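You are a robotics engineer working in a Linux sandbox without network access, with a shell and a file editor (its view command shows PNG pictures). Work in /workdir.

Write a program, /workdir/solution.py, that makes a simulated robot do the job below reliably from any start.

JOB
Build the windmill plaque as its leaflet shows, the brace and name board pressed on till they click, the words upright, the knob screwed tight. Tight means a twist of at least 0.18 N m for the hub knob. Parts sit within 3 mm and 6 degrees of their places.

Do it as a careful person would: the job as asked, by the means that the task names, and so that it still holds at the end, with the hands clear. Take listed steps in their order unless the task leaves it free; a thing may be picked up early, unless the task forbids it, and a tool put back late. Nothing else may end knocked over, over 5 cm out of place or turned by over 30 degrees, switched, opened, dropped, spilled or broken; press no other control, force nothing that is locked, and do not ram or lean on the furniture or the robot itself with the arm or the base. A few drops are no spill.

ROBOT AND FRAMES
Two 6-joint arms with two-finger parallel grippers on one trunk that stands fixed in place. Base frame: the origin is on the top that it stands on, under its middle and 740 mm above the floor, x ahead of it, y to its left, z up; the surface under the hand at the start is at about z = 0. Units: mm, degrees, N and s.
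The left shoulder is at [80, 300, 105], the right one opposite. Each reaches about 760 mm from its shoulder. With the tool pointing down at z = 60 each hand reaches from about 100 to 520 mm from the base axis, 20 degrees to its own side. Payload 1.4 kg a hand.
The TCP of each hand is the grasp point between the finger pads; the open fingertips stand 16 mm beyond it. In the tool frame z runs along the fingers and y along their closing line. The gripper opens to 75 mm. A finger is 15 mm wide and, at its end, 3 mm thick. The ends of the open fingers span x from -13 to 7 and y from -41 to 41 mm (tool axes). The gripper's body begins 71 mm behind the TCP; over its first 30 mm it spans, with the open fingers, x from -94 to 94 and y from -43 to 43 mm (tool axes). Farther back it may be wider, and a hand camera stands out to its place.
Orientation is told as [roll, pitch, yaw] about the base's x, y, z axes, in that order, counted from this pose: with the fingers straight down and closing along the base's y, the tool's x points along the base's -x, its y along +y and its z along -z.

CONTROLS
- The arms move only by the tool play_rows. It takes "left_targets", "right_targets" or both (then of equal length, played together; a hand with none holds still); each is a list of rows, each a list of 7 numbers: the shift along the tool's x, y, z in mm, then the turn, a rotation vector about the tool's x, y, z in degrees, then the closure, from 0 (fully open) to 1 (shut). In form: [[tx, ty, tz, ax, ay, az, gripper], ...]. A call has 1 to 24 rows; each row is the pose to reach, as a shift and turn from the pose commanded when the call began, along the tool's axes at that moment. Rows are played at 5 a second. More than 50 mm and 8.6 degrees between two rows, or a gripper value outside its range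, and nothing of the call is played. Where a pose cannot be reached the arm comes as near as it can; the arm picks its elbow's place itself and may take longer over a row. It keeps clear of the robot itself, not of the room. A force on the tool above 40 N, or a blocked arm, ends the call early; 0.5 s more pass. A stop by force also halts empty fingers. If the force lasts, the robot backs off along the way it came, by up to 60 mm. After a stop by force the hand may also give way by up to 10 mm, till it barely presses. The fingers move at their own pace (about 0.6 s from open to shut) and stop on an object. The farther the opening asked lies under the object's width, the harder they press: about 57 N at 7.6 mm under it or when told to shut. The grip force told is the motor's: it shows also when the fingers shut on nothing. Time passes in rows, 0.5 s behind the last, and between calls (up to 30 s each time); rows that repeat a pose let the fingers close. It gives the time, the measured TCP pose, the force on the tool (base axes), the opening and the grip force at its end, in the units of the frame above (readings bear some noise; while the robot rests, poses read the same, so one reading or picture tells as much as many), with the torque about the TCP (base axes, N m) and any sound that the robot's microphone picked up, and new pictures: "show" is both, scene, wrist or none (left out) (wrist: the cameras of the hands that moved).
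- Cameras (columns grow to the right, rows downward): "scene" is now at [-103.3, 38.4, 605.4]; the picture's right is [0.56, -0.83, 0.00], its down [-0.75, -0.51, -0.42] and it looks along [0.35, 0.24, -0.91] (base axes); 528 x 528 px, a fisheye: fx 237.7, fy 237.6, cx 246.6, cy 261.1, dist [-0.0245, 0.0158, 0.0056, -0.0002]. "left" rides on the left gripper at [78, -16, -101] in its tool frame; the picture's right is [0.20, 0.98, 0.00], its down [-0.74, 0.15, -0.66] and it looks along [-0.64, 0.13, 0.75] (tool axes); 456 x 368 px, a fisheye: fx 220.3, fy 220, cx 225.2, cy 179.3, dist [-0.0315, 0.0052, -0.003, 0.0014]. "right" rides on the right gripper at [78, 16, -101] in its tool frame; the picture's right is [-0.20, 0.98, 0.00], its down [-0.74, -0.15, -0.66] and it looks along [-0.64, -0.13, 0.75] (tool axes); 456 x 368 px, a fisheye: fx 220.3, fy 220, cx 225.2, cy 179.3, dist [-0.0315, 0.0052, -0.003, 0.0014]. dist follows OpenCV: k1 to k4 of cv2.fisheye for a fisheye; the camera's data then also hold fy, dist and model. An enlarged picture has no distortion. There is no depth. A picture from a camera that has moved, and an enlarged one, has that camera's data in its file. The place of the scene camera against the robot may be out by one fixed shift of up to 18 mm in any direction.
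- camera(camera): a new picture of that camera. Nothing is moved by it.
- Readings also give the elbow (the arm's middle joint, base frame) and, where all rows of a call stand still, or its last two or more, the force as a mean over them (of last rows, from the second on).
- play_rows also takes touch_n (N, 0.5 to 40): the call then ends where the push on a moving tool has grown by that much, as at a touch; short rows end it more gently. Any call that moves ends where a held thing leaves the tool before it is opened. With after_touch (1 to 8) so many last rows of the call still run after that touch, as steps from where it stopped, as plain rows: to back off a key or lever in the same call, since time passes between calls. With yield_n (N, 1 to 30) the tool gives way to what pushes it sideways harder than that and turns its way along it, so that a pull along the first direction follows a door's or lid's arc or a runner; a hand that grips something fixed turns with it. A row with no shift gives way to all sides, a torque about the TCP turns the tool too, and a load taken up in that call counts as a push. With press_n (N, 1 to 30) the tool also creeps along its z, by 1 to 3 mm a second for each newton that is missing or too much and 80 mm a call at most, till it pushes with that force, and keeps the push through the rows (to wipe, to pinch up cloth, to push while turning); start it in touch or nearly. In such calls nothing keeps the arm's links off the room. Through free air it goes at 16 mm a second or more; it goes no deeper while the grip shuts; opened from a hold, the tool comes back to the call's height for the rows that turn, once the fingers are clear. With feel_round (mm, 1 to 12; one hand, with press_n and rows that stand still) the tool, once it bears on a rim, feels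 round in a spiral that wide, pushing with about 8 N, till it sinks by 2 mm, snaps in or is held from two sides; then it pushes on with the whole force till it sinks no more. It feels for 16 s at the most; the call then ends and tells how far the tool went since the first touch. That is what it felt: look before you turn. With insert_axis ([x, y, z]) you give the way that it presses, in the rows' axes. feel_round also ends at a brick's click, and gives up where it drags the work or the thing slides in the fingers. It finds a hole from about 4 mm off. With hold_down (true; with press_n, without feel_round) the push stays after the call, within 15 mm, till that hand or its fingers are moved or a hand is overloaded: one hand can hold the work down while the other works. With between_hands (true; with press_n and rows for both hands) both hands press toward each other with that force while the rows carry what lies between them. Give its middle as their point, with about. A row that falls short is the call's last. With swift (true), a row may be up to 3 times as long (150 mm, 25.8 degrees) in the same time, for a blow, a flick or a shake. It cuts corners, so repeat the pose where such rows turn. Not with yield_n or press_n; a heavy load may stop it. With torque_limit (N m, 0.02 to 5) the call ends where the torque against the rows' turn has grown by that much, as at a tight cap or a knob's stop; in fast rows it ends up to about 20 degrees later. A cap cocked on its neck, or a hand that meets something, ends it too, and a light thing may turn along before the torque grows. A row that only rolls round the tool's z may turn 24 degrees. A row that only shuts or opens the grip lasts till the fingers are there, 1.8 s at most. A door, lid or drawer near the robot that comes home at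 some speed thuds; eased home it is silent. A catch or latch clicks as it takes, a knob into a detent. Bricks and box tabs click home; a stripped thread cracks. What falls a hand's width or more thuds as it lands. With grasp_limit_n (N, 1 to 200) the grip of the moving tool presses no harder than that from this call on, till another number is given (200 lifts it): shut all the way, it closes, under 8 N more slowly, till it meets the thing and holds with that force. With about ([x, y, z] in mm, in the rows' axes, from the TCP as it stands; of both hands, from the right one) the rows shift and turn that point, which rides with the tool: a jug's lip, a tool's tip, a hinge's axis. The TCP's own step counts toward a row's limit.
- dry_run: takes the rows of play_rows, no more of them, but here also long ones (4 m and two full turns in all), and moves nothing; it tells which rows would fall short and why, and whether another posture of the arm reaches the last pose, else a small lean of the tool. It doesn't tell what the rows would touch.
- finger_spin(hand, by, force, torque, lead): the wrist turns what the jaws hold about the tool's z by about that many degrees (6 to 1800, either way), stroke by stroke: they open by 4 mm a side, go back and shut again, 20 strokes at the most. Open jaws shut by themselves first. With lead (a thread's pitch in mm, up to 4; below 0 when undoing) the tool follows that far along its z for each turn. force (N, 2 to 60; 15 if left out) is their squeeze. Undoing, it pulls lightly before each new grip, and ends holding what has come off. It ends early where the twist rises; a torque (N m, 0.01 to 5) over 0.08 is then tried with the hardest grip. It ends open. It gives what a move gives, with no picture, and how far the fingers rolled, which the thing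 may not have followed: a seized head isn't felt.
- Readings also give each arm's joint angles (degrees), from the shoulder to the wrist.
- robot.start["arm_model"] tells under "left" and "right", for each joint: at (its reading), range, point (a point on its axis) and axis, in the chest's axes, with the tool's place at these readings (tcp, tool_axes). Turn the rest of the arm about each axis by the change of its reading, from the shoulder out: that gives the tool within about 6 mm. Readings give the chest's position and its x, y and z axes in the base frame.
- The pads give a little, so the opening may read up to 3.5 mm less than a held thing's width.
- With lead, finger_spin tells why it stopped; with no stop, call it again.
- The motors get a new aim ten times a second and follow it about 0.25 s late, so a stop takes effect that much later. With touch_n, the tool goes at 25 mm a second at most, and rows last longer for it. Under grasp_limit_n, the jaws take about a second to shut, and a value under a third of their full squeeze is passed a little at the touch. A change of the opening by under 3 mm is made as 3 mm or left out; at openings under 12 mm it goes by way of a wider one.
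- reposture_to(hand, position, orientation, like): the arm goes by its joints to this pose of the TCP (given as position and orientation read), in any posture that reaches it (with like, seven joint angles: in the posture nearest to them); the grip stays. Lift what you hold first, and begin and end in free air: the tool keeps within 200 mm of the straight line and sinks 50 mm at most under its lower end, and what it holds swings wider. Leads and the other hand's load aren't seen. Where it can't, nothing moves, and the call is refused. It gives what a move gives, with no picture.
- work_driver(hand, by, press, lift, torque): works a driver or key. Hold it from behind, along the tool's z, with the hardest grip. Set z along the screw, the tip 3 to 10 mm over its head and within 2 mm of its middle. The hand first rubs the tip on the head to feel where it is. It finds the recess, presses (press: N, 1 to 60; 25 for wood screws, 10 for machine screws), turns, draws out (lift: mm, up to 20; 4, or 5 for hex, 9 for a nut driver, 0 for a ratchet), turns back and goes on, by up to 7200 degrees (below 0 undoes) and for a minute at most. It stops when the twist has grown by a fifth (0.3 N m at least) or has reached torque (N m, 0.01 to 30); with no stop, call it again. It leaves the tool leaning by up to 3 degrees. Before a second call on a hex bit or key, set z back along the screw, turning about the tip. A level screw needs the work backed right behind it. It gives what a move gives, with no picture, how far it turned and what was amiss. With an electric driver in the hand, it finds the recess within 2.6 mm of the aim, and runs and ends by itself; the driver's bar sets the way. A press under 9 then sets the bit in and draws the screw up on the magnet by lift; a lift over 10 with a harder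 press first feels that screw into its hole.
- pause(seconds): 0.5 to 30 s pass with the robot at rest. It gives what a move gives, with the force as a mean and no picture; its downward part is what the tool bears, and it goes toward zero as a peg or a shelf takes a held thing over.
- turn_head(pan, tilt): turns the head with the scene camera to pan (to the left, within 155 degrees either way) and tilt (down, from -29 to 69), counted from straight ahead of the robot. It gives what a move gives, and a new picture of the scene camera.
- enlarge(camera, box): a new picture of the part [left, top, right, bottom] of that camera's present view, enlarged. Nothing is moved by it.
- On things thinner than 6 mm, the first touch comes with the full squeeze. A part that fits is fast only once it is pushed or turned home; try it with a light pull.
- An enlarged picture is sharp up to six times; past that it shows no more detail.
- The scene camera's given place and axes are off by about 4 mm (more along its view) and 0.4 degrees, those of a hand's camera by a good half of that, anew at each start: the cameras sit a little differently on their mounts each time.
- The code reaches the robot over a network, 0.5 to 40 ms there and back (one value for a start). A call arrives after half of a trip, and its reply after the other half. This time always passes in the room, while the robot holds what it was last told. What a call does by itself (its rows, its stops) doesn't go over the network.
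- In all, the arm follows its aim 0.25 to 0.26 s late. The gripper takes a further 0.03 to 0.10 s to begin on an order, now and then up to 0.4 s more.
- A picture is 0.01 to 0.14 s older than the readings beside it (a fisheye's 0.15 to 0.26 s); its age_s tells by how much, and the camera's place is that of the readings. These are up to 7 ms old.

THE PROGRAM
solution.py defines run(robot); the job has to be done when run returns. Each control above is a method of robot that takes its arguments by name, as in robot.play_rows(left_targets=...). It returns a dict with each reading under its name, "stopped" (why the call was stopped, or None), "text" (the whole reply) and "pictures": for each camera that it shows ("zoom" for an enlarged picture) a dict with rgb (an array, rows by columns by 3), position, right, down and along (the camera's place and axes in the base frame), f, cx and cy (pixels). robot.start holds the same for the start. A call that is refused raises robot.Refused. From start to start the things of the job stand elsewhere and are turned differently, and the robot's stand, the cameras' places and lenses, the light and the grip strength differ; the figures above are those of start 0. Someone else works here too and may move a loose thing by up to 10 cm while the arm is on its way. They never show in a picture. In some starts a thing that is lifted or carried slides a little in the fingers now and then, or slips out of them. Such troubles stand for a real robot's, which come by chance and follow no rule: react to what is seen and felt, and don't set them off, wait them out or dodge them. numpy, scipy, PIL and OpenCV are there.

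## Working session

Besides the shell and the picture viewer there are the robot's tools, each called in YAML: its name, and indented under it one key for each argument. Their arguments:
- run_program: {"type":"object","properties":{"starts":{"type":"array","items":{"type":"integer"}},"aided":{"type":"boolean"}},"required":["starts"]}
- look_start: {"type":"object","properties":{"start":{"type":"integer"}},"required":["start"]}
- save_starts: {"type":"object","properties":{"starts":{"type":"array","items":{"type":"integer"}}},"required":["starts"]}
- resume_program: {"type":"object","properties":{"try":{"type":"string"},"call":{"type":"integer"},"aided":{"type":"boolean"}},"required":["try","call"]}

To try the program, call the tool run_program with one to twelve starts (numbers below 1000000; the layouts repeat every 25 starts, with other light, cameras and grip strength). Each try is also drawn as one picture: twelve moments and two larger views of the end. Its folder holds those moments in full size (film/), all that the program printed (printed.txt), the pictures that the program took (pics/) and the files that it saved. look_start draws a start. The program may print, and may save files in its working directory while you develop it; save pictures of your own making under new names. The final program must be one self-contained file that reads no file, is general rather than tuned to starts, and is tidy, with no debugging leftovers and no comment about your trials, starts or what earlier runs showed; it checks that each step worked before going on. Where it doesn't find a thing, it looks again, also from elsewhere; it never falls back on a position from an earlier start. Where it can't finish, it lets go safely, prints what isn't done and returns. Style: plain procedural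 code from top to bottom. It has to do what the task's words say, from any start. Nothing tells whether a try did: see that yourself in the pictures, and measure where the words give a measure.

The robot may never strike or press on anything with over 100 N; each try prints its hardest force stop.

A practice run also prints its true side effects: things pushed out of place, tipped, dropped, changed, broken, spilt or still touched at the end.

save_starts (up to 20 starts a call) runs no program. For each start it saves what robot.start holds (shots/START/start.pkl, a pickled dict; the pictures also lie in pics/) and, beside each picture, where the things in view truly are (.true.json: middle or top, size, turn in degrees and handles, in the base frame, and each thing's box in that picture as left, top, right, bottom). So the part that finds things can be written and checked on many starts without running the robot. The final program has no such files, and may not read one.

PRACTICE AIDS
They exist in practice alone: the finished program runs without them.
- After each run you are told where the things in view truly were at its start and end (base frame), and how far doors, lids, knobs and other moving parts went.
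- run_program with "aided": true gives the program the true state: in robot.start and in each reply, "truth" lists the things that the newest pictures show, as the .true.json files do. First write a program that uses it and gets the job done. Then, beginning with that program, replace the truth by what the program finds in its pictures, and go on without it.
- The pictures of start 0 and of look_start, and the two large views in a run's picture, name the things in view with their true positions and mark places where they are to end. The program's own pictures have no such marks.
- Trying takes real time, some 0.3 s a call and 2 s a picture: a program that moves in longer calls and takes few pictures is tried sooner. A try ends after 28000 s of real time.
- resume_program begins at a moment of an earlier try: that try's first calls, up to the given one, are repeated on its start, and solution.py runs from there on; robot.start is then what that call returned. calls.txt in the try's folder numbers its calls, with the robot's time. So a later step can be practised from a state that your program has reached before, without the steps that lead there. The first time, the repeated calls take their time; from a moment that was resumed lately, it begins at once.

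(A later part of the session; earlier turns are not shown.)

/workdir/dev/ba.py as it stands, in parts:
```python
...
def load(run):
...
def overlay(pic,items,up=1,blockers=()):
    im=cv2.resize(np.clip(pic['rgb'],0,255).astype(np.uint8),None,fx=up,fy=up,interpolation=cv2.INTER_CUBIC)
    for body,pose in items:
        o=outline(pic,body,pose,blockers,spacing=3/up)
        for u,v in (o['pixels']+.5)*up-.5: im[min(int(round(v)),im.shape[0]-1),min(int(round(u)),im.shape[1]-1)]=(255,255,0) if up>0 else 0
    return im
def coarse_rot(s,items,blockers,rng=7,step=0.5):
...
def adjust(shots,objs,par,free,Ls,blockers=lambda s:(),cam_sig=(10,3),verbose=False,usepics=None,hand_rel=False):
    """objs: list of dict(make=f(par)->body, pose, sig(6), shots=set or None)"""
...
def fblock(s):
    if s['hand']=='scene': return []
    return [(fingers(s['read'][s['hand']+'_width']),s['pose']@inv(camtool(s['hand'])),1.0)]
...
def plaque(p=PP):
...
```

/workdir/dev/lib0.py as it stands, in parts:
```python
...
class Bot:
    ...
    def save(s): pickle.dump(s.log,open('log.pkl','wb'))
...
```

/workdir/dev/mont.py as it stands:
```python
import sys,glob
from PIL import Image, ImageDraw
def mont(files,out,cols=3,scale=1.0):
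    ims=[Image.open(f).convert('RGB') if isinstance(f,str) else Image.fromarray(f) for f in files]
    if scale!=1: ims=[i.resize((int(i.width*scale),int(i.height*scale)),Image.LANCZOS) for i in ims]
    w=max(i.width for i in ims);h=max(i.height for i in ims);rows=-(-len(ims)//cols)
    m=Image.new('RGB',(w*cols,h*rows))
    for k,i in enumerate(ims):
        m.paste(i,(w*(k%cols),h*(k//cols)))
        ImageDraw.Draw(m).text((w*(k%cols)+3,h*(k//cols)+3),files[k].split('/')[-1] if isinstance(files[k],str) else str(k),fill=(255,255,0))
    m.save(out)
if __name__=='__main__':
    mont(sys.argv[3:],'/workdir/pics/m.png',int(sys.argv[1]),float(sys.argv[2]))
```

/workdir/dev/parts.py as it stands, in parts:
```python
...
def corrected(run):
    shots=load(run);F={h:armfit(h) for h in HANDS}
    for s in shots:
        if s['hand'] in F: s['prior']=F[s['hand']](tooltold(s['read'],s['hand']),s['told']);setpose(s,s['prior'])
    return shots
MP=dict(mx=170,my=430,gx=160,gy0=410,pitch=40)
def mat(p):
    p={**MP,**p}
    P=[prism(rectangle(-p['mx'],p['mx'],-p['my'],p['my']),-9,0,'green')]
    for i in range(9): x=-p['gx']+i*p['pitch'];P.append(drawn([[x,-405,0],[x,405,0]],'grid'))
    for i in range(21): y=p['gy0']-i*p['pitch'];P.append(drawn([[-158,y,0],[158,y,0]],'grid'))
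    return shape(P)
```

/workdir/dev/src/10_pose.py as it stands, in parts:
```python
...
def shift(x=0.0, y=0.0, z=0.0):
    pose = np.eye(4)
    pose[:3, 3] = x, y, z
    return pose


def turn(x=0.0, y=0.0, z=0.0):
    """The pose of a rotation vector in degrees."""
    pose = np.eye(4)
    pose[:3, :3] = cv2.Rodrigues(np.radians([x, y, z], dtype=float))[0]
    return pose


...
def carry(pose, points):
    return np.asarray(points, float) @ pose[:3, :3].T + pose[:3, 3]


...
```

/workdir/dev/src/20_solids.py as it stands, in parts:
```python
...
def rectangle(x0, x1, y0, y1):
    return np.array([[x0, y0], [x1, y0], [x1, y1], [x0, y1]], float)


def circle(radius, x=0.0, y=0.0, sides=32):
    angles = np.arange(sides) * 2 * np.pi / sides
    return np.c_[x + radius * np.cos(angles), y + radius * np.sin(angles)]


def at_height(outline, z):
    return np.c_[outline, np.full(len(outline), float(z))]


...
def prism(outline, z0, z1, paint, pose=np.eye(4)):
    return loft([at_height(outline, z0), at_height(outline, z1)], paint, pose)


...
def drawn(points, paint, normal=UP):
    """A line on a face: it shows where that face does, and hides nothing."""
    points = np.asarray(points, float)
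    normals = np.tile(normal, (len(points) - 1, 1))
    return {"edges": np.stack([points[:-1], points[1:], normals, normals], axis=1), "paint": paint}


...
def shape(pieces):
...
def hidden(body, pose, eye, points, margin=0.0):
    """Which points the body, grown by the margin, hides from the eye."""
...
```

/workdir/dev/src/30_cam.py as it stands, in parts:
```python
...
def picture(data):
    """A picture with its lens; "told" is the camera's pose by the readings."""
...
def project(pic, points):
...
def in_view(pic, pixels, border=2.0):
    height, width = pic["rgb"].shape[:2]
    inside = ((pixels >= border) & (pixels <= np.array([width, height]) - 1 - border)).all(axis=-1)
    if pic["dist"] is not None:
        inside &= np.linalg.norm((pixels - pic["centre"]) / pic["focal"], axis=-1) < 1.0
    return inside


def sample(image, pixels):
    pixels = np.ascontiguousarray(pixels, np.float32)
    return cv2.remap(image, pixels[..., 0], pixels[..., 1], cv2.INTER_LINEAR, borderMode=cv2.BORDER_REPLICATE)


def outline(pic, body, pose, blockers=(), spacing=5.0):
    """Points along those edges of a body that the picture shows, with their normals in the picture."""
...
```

View /workdir/pics/m.png

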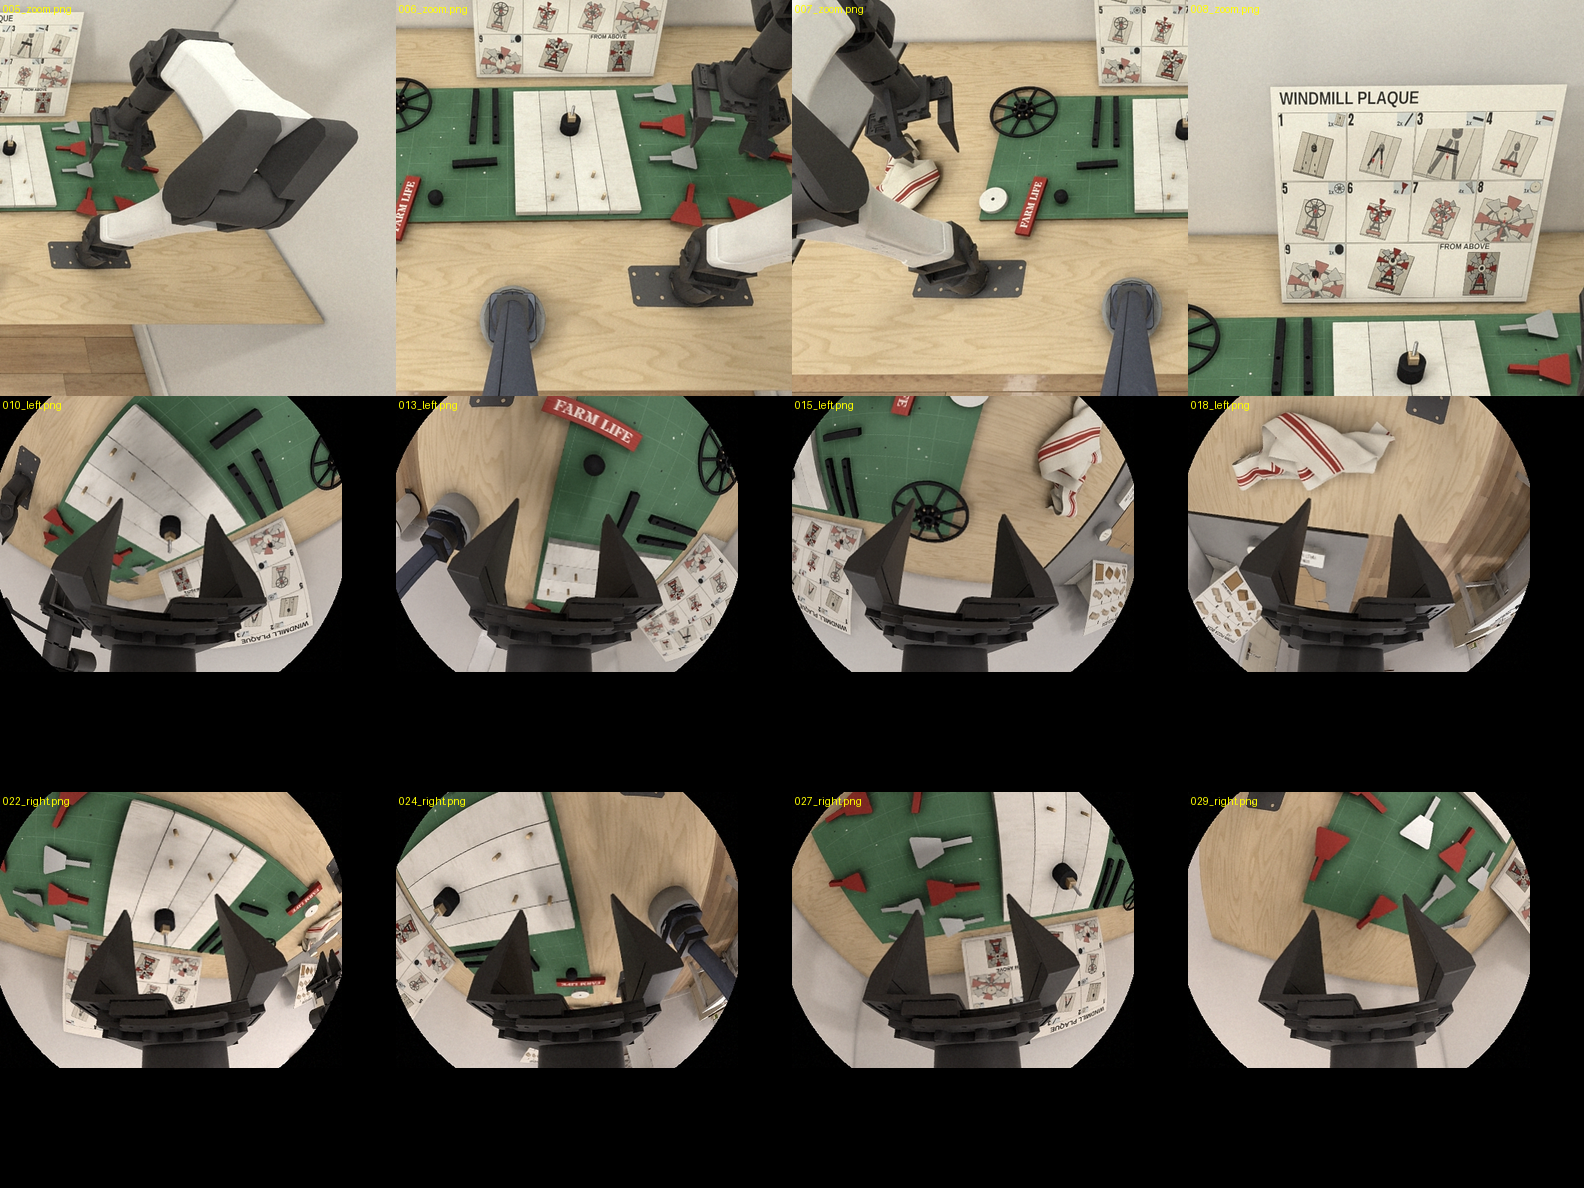

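```bash
cd /workdir; R="009_start2 009_start4 009_start6 009_start12 009_start15 009_start16 009_start19 010_start0 010_start3 010_start8 010_start10"; python3 - $R <<'E'
import sys;sys.path.insert(0,'dev')
from mont import mont
from PIL import Image
import numpy as np
R=sys.argv[1:]
a=[np.array(Image.open('runs/%s/pics/008_zoom.png'%r).convert('RGB').crop((60,90,528,420))) for r in R]
mont(a,'pics/ma.png',4,.83)
a=[np.array(Image.open('runs/%s/pics/007_zoom.png'%r).convert('RGB').crop((60,60,528,420))) for r in R]
mont(a,'pics/m.png',4,.83)
E
```

```text
(no output)
```

View /workdir/pics/ma.png

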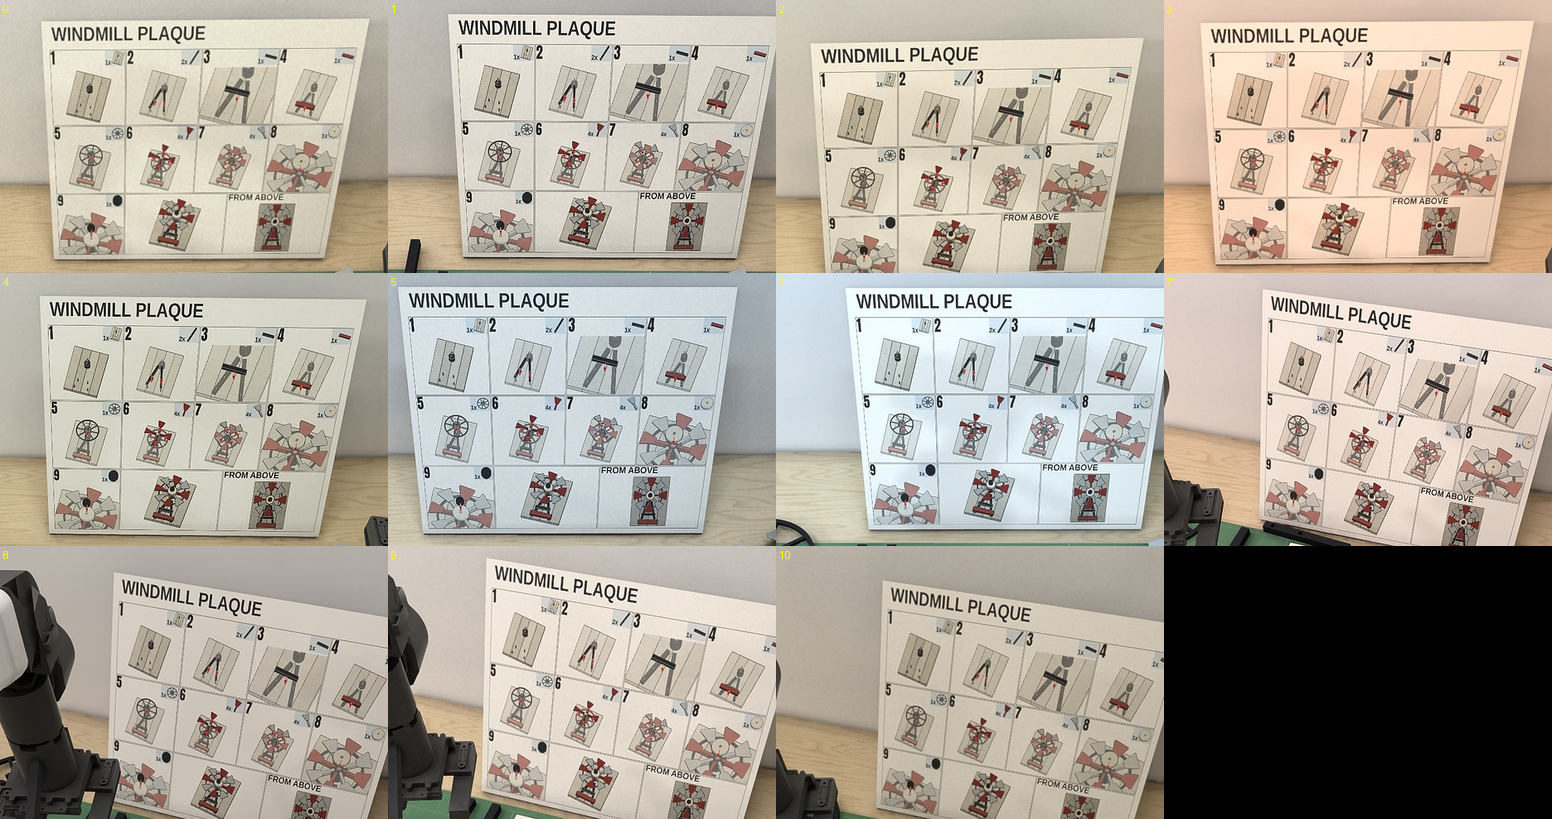

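View /workdir/pics/m.png

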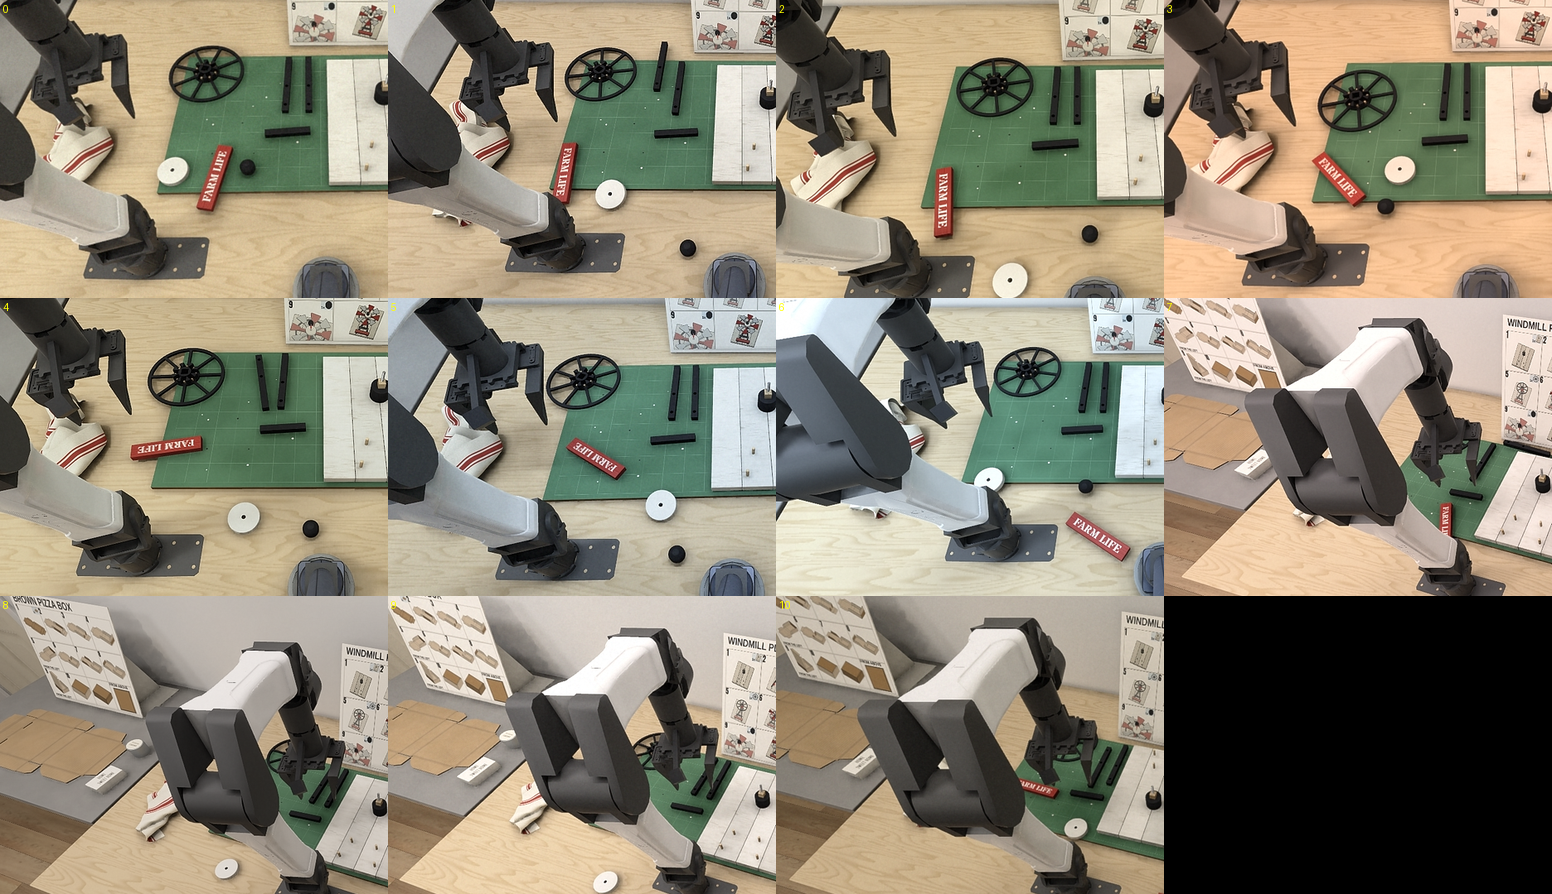

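```bash
cd /workdir/dev; cat > m11.py <<'E'
from parts import *
from mont import mont
shots=[s for s in corrected('007_start1') if s['hand']!='scene']
def leg(p):
    P=[prism(rectangle(-75,75,-p['w'],p['w']),0,p['h'],'black')]
    for x in(p['a'],p['b']): P.append(drawn(at_height(circle(p['r'],x,0,16)[np.r_[:16,0]],p['h']),'black'))
    return shape(P)
par=dict(w=7,h=12,a=-61,b=-11.3,r=3.5)
s=shots[4]
ob=[dict(make=mat,pose=shift(350,-20,9),sig=[1e-3]*6,flat=True),dict(make=leg,pose=shift(430,181,9)@turn(z=-1),sig=[1,1,.01,.01,.01,1]),dict(make=leg,pose=shift(430,135,9)@turn(z=1),sig=[1,1,.01,.01,.01,1]),dict(make=plaque,pose=shift(340,-20,24),sig=[.3,.3,1,.01,.01,.1])]
par.update(MP)
print(coarse_rot(s,[(o['make'](par),o['pose']) for o in ob],fblock(s),4,.25))
adjust([s],ob,par,[],[10,8,6,4,4],fblock,verbose=True)
adjust([s],ob,par,['a','b','r','w','h'],[8,6,4,4,3],fblock,verbose=True,usepics=lambda i:i==1)
print(ob[3]['pose'][:3,3])
ims=[overlay(s['pics'][1],[(o['make'](par),o['pose']) for o in ob],1.5)]
g=lambda a:np.clip(255*(a/255)**.5,0,255).astype(np.uint8)
ims.append(cv2.resize(g(shots[19]['pics'][1]['rgb'][230:350,130:250]),(684,684),interpolation=cv2.INTER_CUBIC))
ims.append(cv2.resize(g(shots[18]['pics'][1]['rgb'][215:335,145:265]),(684,684),interpolation=cv2.INTER_CUBIC))
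ims.append(cv2.resize(g(shots[2]['pics'][1]['rgb'][110:430,100:420]),(684,684),interpolation=cv2.INTER_CUBIC))
mont(ims,'/workdir/pics/m.png',2,.8)
E
python3 m11.py
```

```text
[-1.25 -1.5   0.  ]
L 10 inl 0.509 med 0.979 1483
L 8 inl 0.752 med 0.441 1482
L 6 inl 0.833 med 0.334 1485
L 4 inl 0.874 med 0.32 1486
L 4 inl 0.888 med 0.301 1441
L 8 inl 0.918 med 0.199 685
L 6 inl 0.965 med 0.148 692
L 4 inl 0.968 med 0.147 693
L 4 inl 0.965 med 0.138 693
L 3 inl 0.963 med 0.137 694
a=-60.40(0.07), b=-10.66(0.11), r=3.67(0.03), w=6.94(0.02), h=11.89(0.15)
[340.01 -19.73  23.78]
```

View /workdir/pics/m.png

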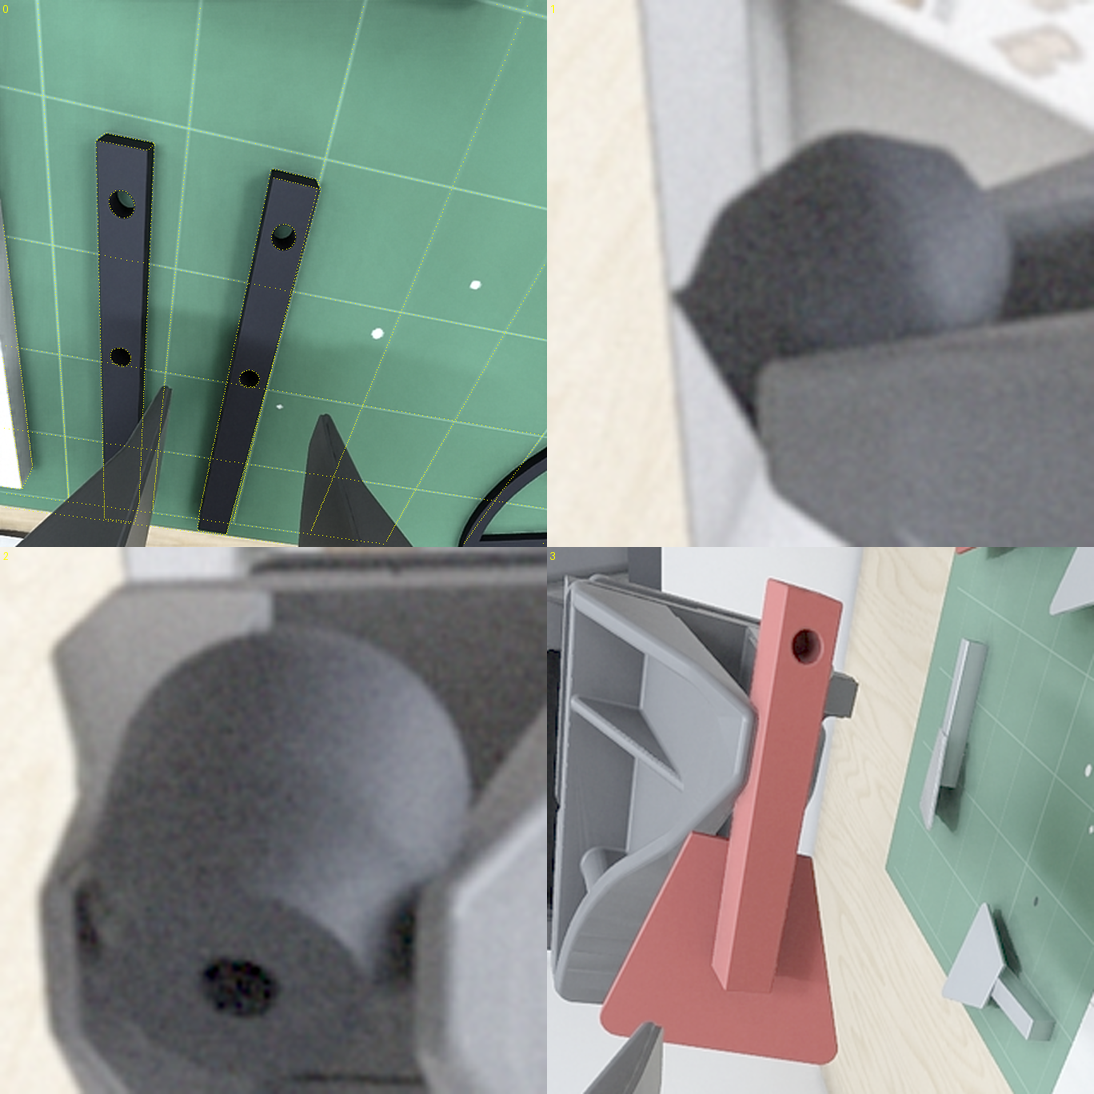

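```bash
cd /workdir/dev; cat > c1.py <<'E'
from parts import *
from mont import mont
RUNS="009_start2 009_start4 009_start6 009_start12 009_start15 009_start16 009_start19 010_start0 010_start3 010_start8 010_start10".split()
PB,MB=plaque(),mat({})
out={}
for run in RUNS:
    log=pickle.load(open('/workdir/runs/%s/log.pkl'%run,'rb'))
    tr0=log[0][2]['truth'];pl=[t for t in tr0 if 'plaque' in t['name']][0]
    Pp=shift(*pl['centre'][:2],24)@turn(z=pl['yaw']+90)
    Mp=shift(350,180,9) if run.endswith('10') else shift(*pl['centre'][:2],9)@turn(z=pl['yaw']+90)@shift(10)
    shots=[];last=None;sc=None
    for name,k,r in log[2:]:
        if name=='play_rows': last=r
        if name=='enlarge':
            if len(shots[0]['pics'])<5: shots[0]['pics'].append(picture(r['pictures']['zoom']))
        elif name in('camera','turn_head'):
            h=k.get('camera','scene');shots.append(dict(hand=h,pics=[picture(r['pictures'][h])],read=last,truth=r['truth']))
    for s in shots:
        s['pose']=s['pics'][0]['told'].copy(); s['told']=s['pose'].copy()
        p=[t for t in s['truth'] if 'plaque' in t['name']]
        P=shift(*p[0]['centre'][:2],24)@turn(z=p[0]['yaw']+90) if p else Pp
        s['plaque']=P;s['mat']=Mp
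        ob=[dict(make=lambda p:MB,pose=Mp,sig=[1e-3]*6,flat=True),dict(make=lambda p:PB,pose=P,sig=[.5,.5,.01,.01,.01,.4])]
        coarse_rot(s,[(MB,Mp),(PB,P)],fblock(s),7 if s['hand']!='scene' else 2,.7 if s['hand']!='scene' else .25)
        adjust([s],ob,{},[],[16,12,10,8,6,4,4,3],fblock,usepics=lambda i:i in(0,2))
        print(run,s['hand'],np.round(s['fit'],2),gap(s['told'],s['pose']))
    out[run]=dict(shots=shots,truth=tr0)
    for s in shots:
        for p in s['pics']: p.pop('root',0);p['rgb']=p['rgb'].astype(np.uint8)
pickle.dump(out,open('survey.pkl','wb'))
E
time python3 c1.py | awk 'NR<=45'
```

```text
009_start2 scene [   0.61    0.58 2423.  ] [-13.33  -4.77  -1.65   0.38   0.04   0.42]
009_start2 left [  0.73   0.31 858.  ] [-2.75 -2.9  -3.46  1.02  0.22  2.09]
009_start2 left [  0.78   0.25 518.  ] [-3.36 -1.35 -1.42  0.76 -0.04  2.19]
009_start2 left [  0.76   0.3  474.  ] [-2.1   0.24  1.58 -0.65  0.29  2.12]Traceback (most recent call last):
  File "/workdir/dev/c1.py", line 24, in <module>
    coarse_rot(s,[(MB,Mp),(PB,P)],fblock(s),7 if s['hand']!='scene' else 2,.7 if s['hand']!='scene' else .25)
    ~~~~~~~~~~^^^^^^^^^^^^^^^^^^^^^^^^^^^^^^^^^^^^^^^^^^^^^^^^^^^^^^^^^^^^^^^^^^^^^^^^^^^^^^^^^^^^^^^^^^^^^^^
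  File "/workdir/dev/ba.py", line 54, in coarse_rot
    S=np.minimum(profiles(pic,o,L),8);S=gaussian_filter1d(S,1.2,axis=1)
                 ~~~~~~~~^^^^^^^^^
  File "/workdir/dev/ba.py", line 26, in profiles
    v=sum(sample(pic['rgb'],base+k*tan[:,None]) for k in(-1.5,0,1.5))/3
      ~~~^^^^^^^^^^^^^^^^^^^^^^^^^^^^^^^^^^^^^^^^^^^^^^^^^^^^^^^^^^^^
  File "/workdir/dev/ba.py", line 26, in <genexpr>
    v=sum(sample(pic['rgb'],base+k*tan[:,None]) for k in(-1.5,0,1.5))/3
          ~~~~~~^^^^^^^^^^^^^^^^^^^^^^^^^^^^^^^
  File "<string>", line 53, in sample
cv2.error: OpenCV(4.12.0) /io/opencv/modules/imgproc/src/imgwarp.cpp:1703: error: (-215:Assertion failed) !_map1.empty() in function 'remap'


real	0m0.929s
user	0m1.351s
sys	0m0.170s
```

```bash
cd /workdir/dev; python3 - <<'E'
s=open('c1.py').read()
s=s.replace("        coarse_rot(","        if len(outline(s['pics'][0],MB,Mp,fblock(s))['edge'])<60: s['fit']=(0,9,0);continue\n        coarse_rot(")
s=s.replace("print(run,s['hand'],np.round(s['fit'],2),gap(s['told'],s['pose']))","print(run[4:],s['hand'][0],'%.2f'%s['fit'][0],gap(s['told'],s['pose']).round(1))")
open('c1.py','w').write(s)
E
time python3 c1.py | paste - - | column -t -s$'\t'
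```

```text
bash: column: command not found

real	0m10.755s
user	0m18.623s
sys	0m0.851s
```

```bash
cd /workdir/dev; cat > c2.py <<'E'
from parts import *
from mont import mont
D=pickle.load(open('survey.pkl','rb'))
import matplotlib
E
python3 c2.py 2>&1 | tail -1; cat > c2.py <<'E'
from parts import *
from mont import mont
D=pickle.load(open('survey.pkl','rb'))
from PIL import Image,ImageDraw
rows={}
for run,d in D.items():
  print(run,' '.join('%s%.2f'%(s['hand'][0],s['fit'][0]) for s in d['shots']))
  for s in d['shots']:
    if s['fit'][0]<.55: continue
    pic=dict(s['pics'][2 if s['hand']=='scene' else 0]);pic['rgb']=pic['rgb'].astype(np.float32);pic['pose']=s['pose'];eye=s['pose'][:3,3]
    def get(P):
        P=np.array(P,float);uv=project(pic,P);ok=in_view(pic,uv,4)&(np.linalg.norm(P-eye,axis=1)<(900 if s['hand']=='scene' else 450))
        for b,p,m in fblock(s): ok&=~hidden(b,p,eye,P,12)
        return sample(pic['rgb'],uv[ok][None])[0] if ok.any() else np.zeros((0,3))
    g=np.random.default_rng(0)
    m=get(carry(s['mat'],np.c_[g.uniform(-160,160,600),g.uniform(130,420,600)*g.choice([-1,1],600),np.zeros(600)]))
    if len(m)<20: continue
    ref=np.median(m,0)
    C={'mat':m[:40],'plaque':get(carry(s['plaque'],np.c_[g.uniform(-140,140,20),g.uniform(65,105,20)*g.choice([-1,1],20),np.zeros(20)])),
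       'wood':get(np.c_[g.uniform(90,120,20),g.uniform(-150,150,20),np.zeros(20)])}
    for t in s['truth']:
        if t.get('tilt',0)>3 or 'yaw' not in t: continue
        T=shift(*t['centre'])@turn(z=t['yaw']);n=t['name']
        k,P=(('red' if 'red' in n else 'silver',[[22,0,4],[25,8,5],[25,-8,2]]) if 'sail' in n else ('black',[[30,0,6],[15,0,6]]) if 'tower' in n else ('cover',[[14,0,5],[-14,0,5]]) if 'cover' in n else (None,0))
        if k: C[k]=np.vstack([C.get(k,np.zeros((0,3))),get(carry(T,P))])
    for k,v in C.items(): rows.setdefault(k,[]).append((run,s['hand'],ref,v))
pickle.dump(rows,open('cols.pkl','wb'))
col=dict(mat='green',plaque='blue',wood='orange',red='red',silver='gray',black='black',cover='magenta')
im=Image.new('RGB',(1500,1000),'white');dr=ImageDraw.Draw(im)
def dot(o,x,y,c): dr.ellipse([o[0]+x-1,o[1]+y-1,o[0]+x+1,o[1]+y+1],fill=c)
for k,L in rows.items():
    for run,h,ref,v in L:
        for j,vv in enumerate((v,v/ref*[65,115,82])):
            l=np.log(vv+6)
            for a in l:
                dot((200,250+500*j),(a[0]-a[1])*180,(a[2]-a[1])*400,col[k])
                dot((700,250+500*j),(a[0]-a[1])*180,-(a.max()-4.5)*130,col[k])
                dot((1250,250+500*j),(a[2]-a[0])*250,-(a.max()-4.5)*130,col[k])
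for j in(0,1):
    for x in(200,700,1250): dr.line([x,500*j,x,500*j+500],fill='cyan')
    dr.line([0,250+500*j,1500,250+500*j],fill='cyan')
im.save('/workdir/pics/m.png')
for run,h,ref,v in rows['plaque'][::5]: print(run,h,ref.round(),np.median(v,0).round() if len(v) else '')
E
python3 c2.py
```

```text
ModuleNotFoundError: No module named 'matplotlib'
009_start2 s0.61 l0.73 l0.78 l0.76 l0.00 r0.69 r0.87 r0.70 r0.70
009_start4 s0.68 l0.74 l0.86 l0.79 l0.00 r0.69 r0.69 r0.72 r0.72
009_start6 s0.67 l0.64 l0.72 l0.68 l0.00 r0.75 r0.89 r0.65 r0.69
009_start12 s0.64 l0.68 l0.74 l0.65 l0.00 r0.64 r0.83 r0.63 r0.67
009_start15 s0.47 l0.73 l0.85 l0.76 l0.00 r0.76 r0.91 r0.70 r0.70
009_start16 s0.66 l0.72 l0.84 l0.69 l0.00 r0.71 r0.83 r0.70 r0.74
009_start19 s0.56 l0.52 l0.70 l0.76 l0.00 r0.21 r0.73 r0.74 r0.79
010_start0 s0.62 l0.64 l0.82 l0.73 l0.71 r0.72 r0.74 r0.66
010_start3 s0.46 l0.72 l0.81 l0.73 l0.74 r0.80 r0.78 r0.73
010_start8 s0.46 l0.69 l0.84 l0.74 l0.78 r0.66 r0.67 r0.53
010_start10 s0.63 l0.65 l0.82 l0.67 l0.73 r0.79 r0.75 r0.66
009_start2 scene [ 75. 101.  73.] [230. 228. 210.]
009_start2 right [62. 86. 60.] [219. 206. 193.]
009_start4 left [ 81. 116.  92.] [219. 217. 214.]
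009_start6 scene [75. 99. 67.] [233. 225. 205.]
009_start6 right [59. 81. 52.] [197. 190. 172.]
009_start12 left [66. 97. 74.] [214. 216. 207.]
009_start15 left [ 94. 132.  98.] 
009_start16 scene [ 81. 120. 102.] [220. 231. 237.]
009_start16 right [ 65. 102.  87.] [176. 189. 194.]
009_start19 left [ 72. 111.  89.] [202. 209. 207.]
010_start0 left [100. 132. 105.] [233. 222. 218.]
010_start0 right [ 88. 122.  94.] 
010_start3 right [ 87. 122.  94.] [224. 225. 221.]
010_start8 left [ 78. 107.  82.] [200. 193. 185.]
010_start10 left [ 82. 119.  88.] [208. 209. 197.]
010_start10 right [ 74. 109.  79.] 
```

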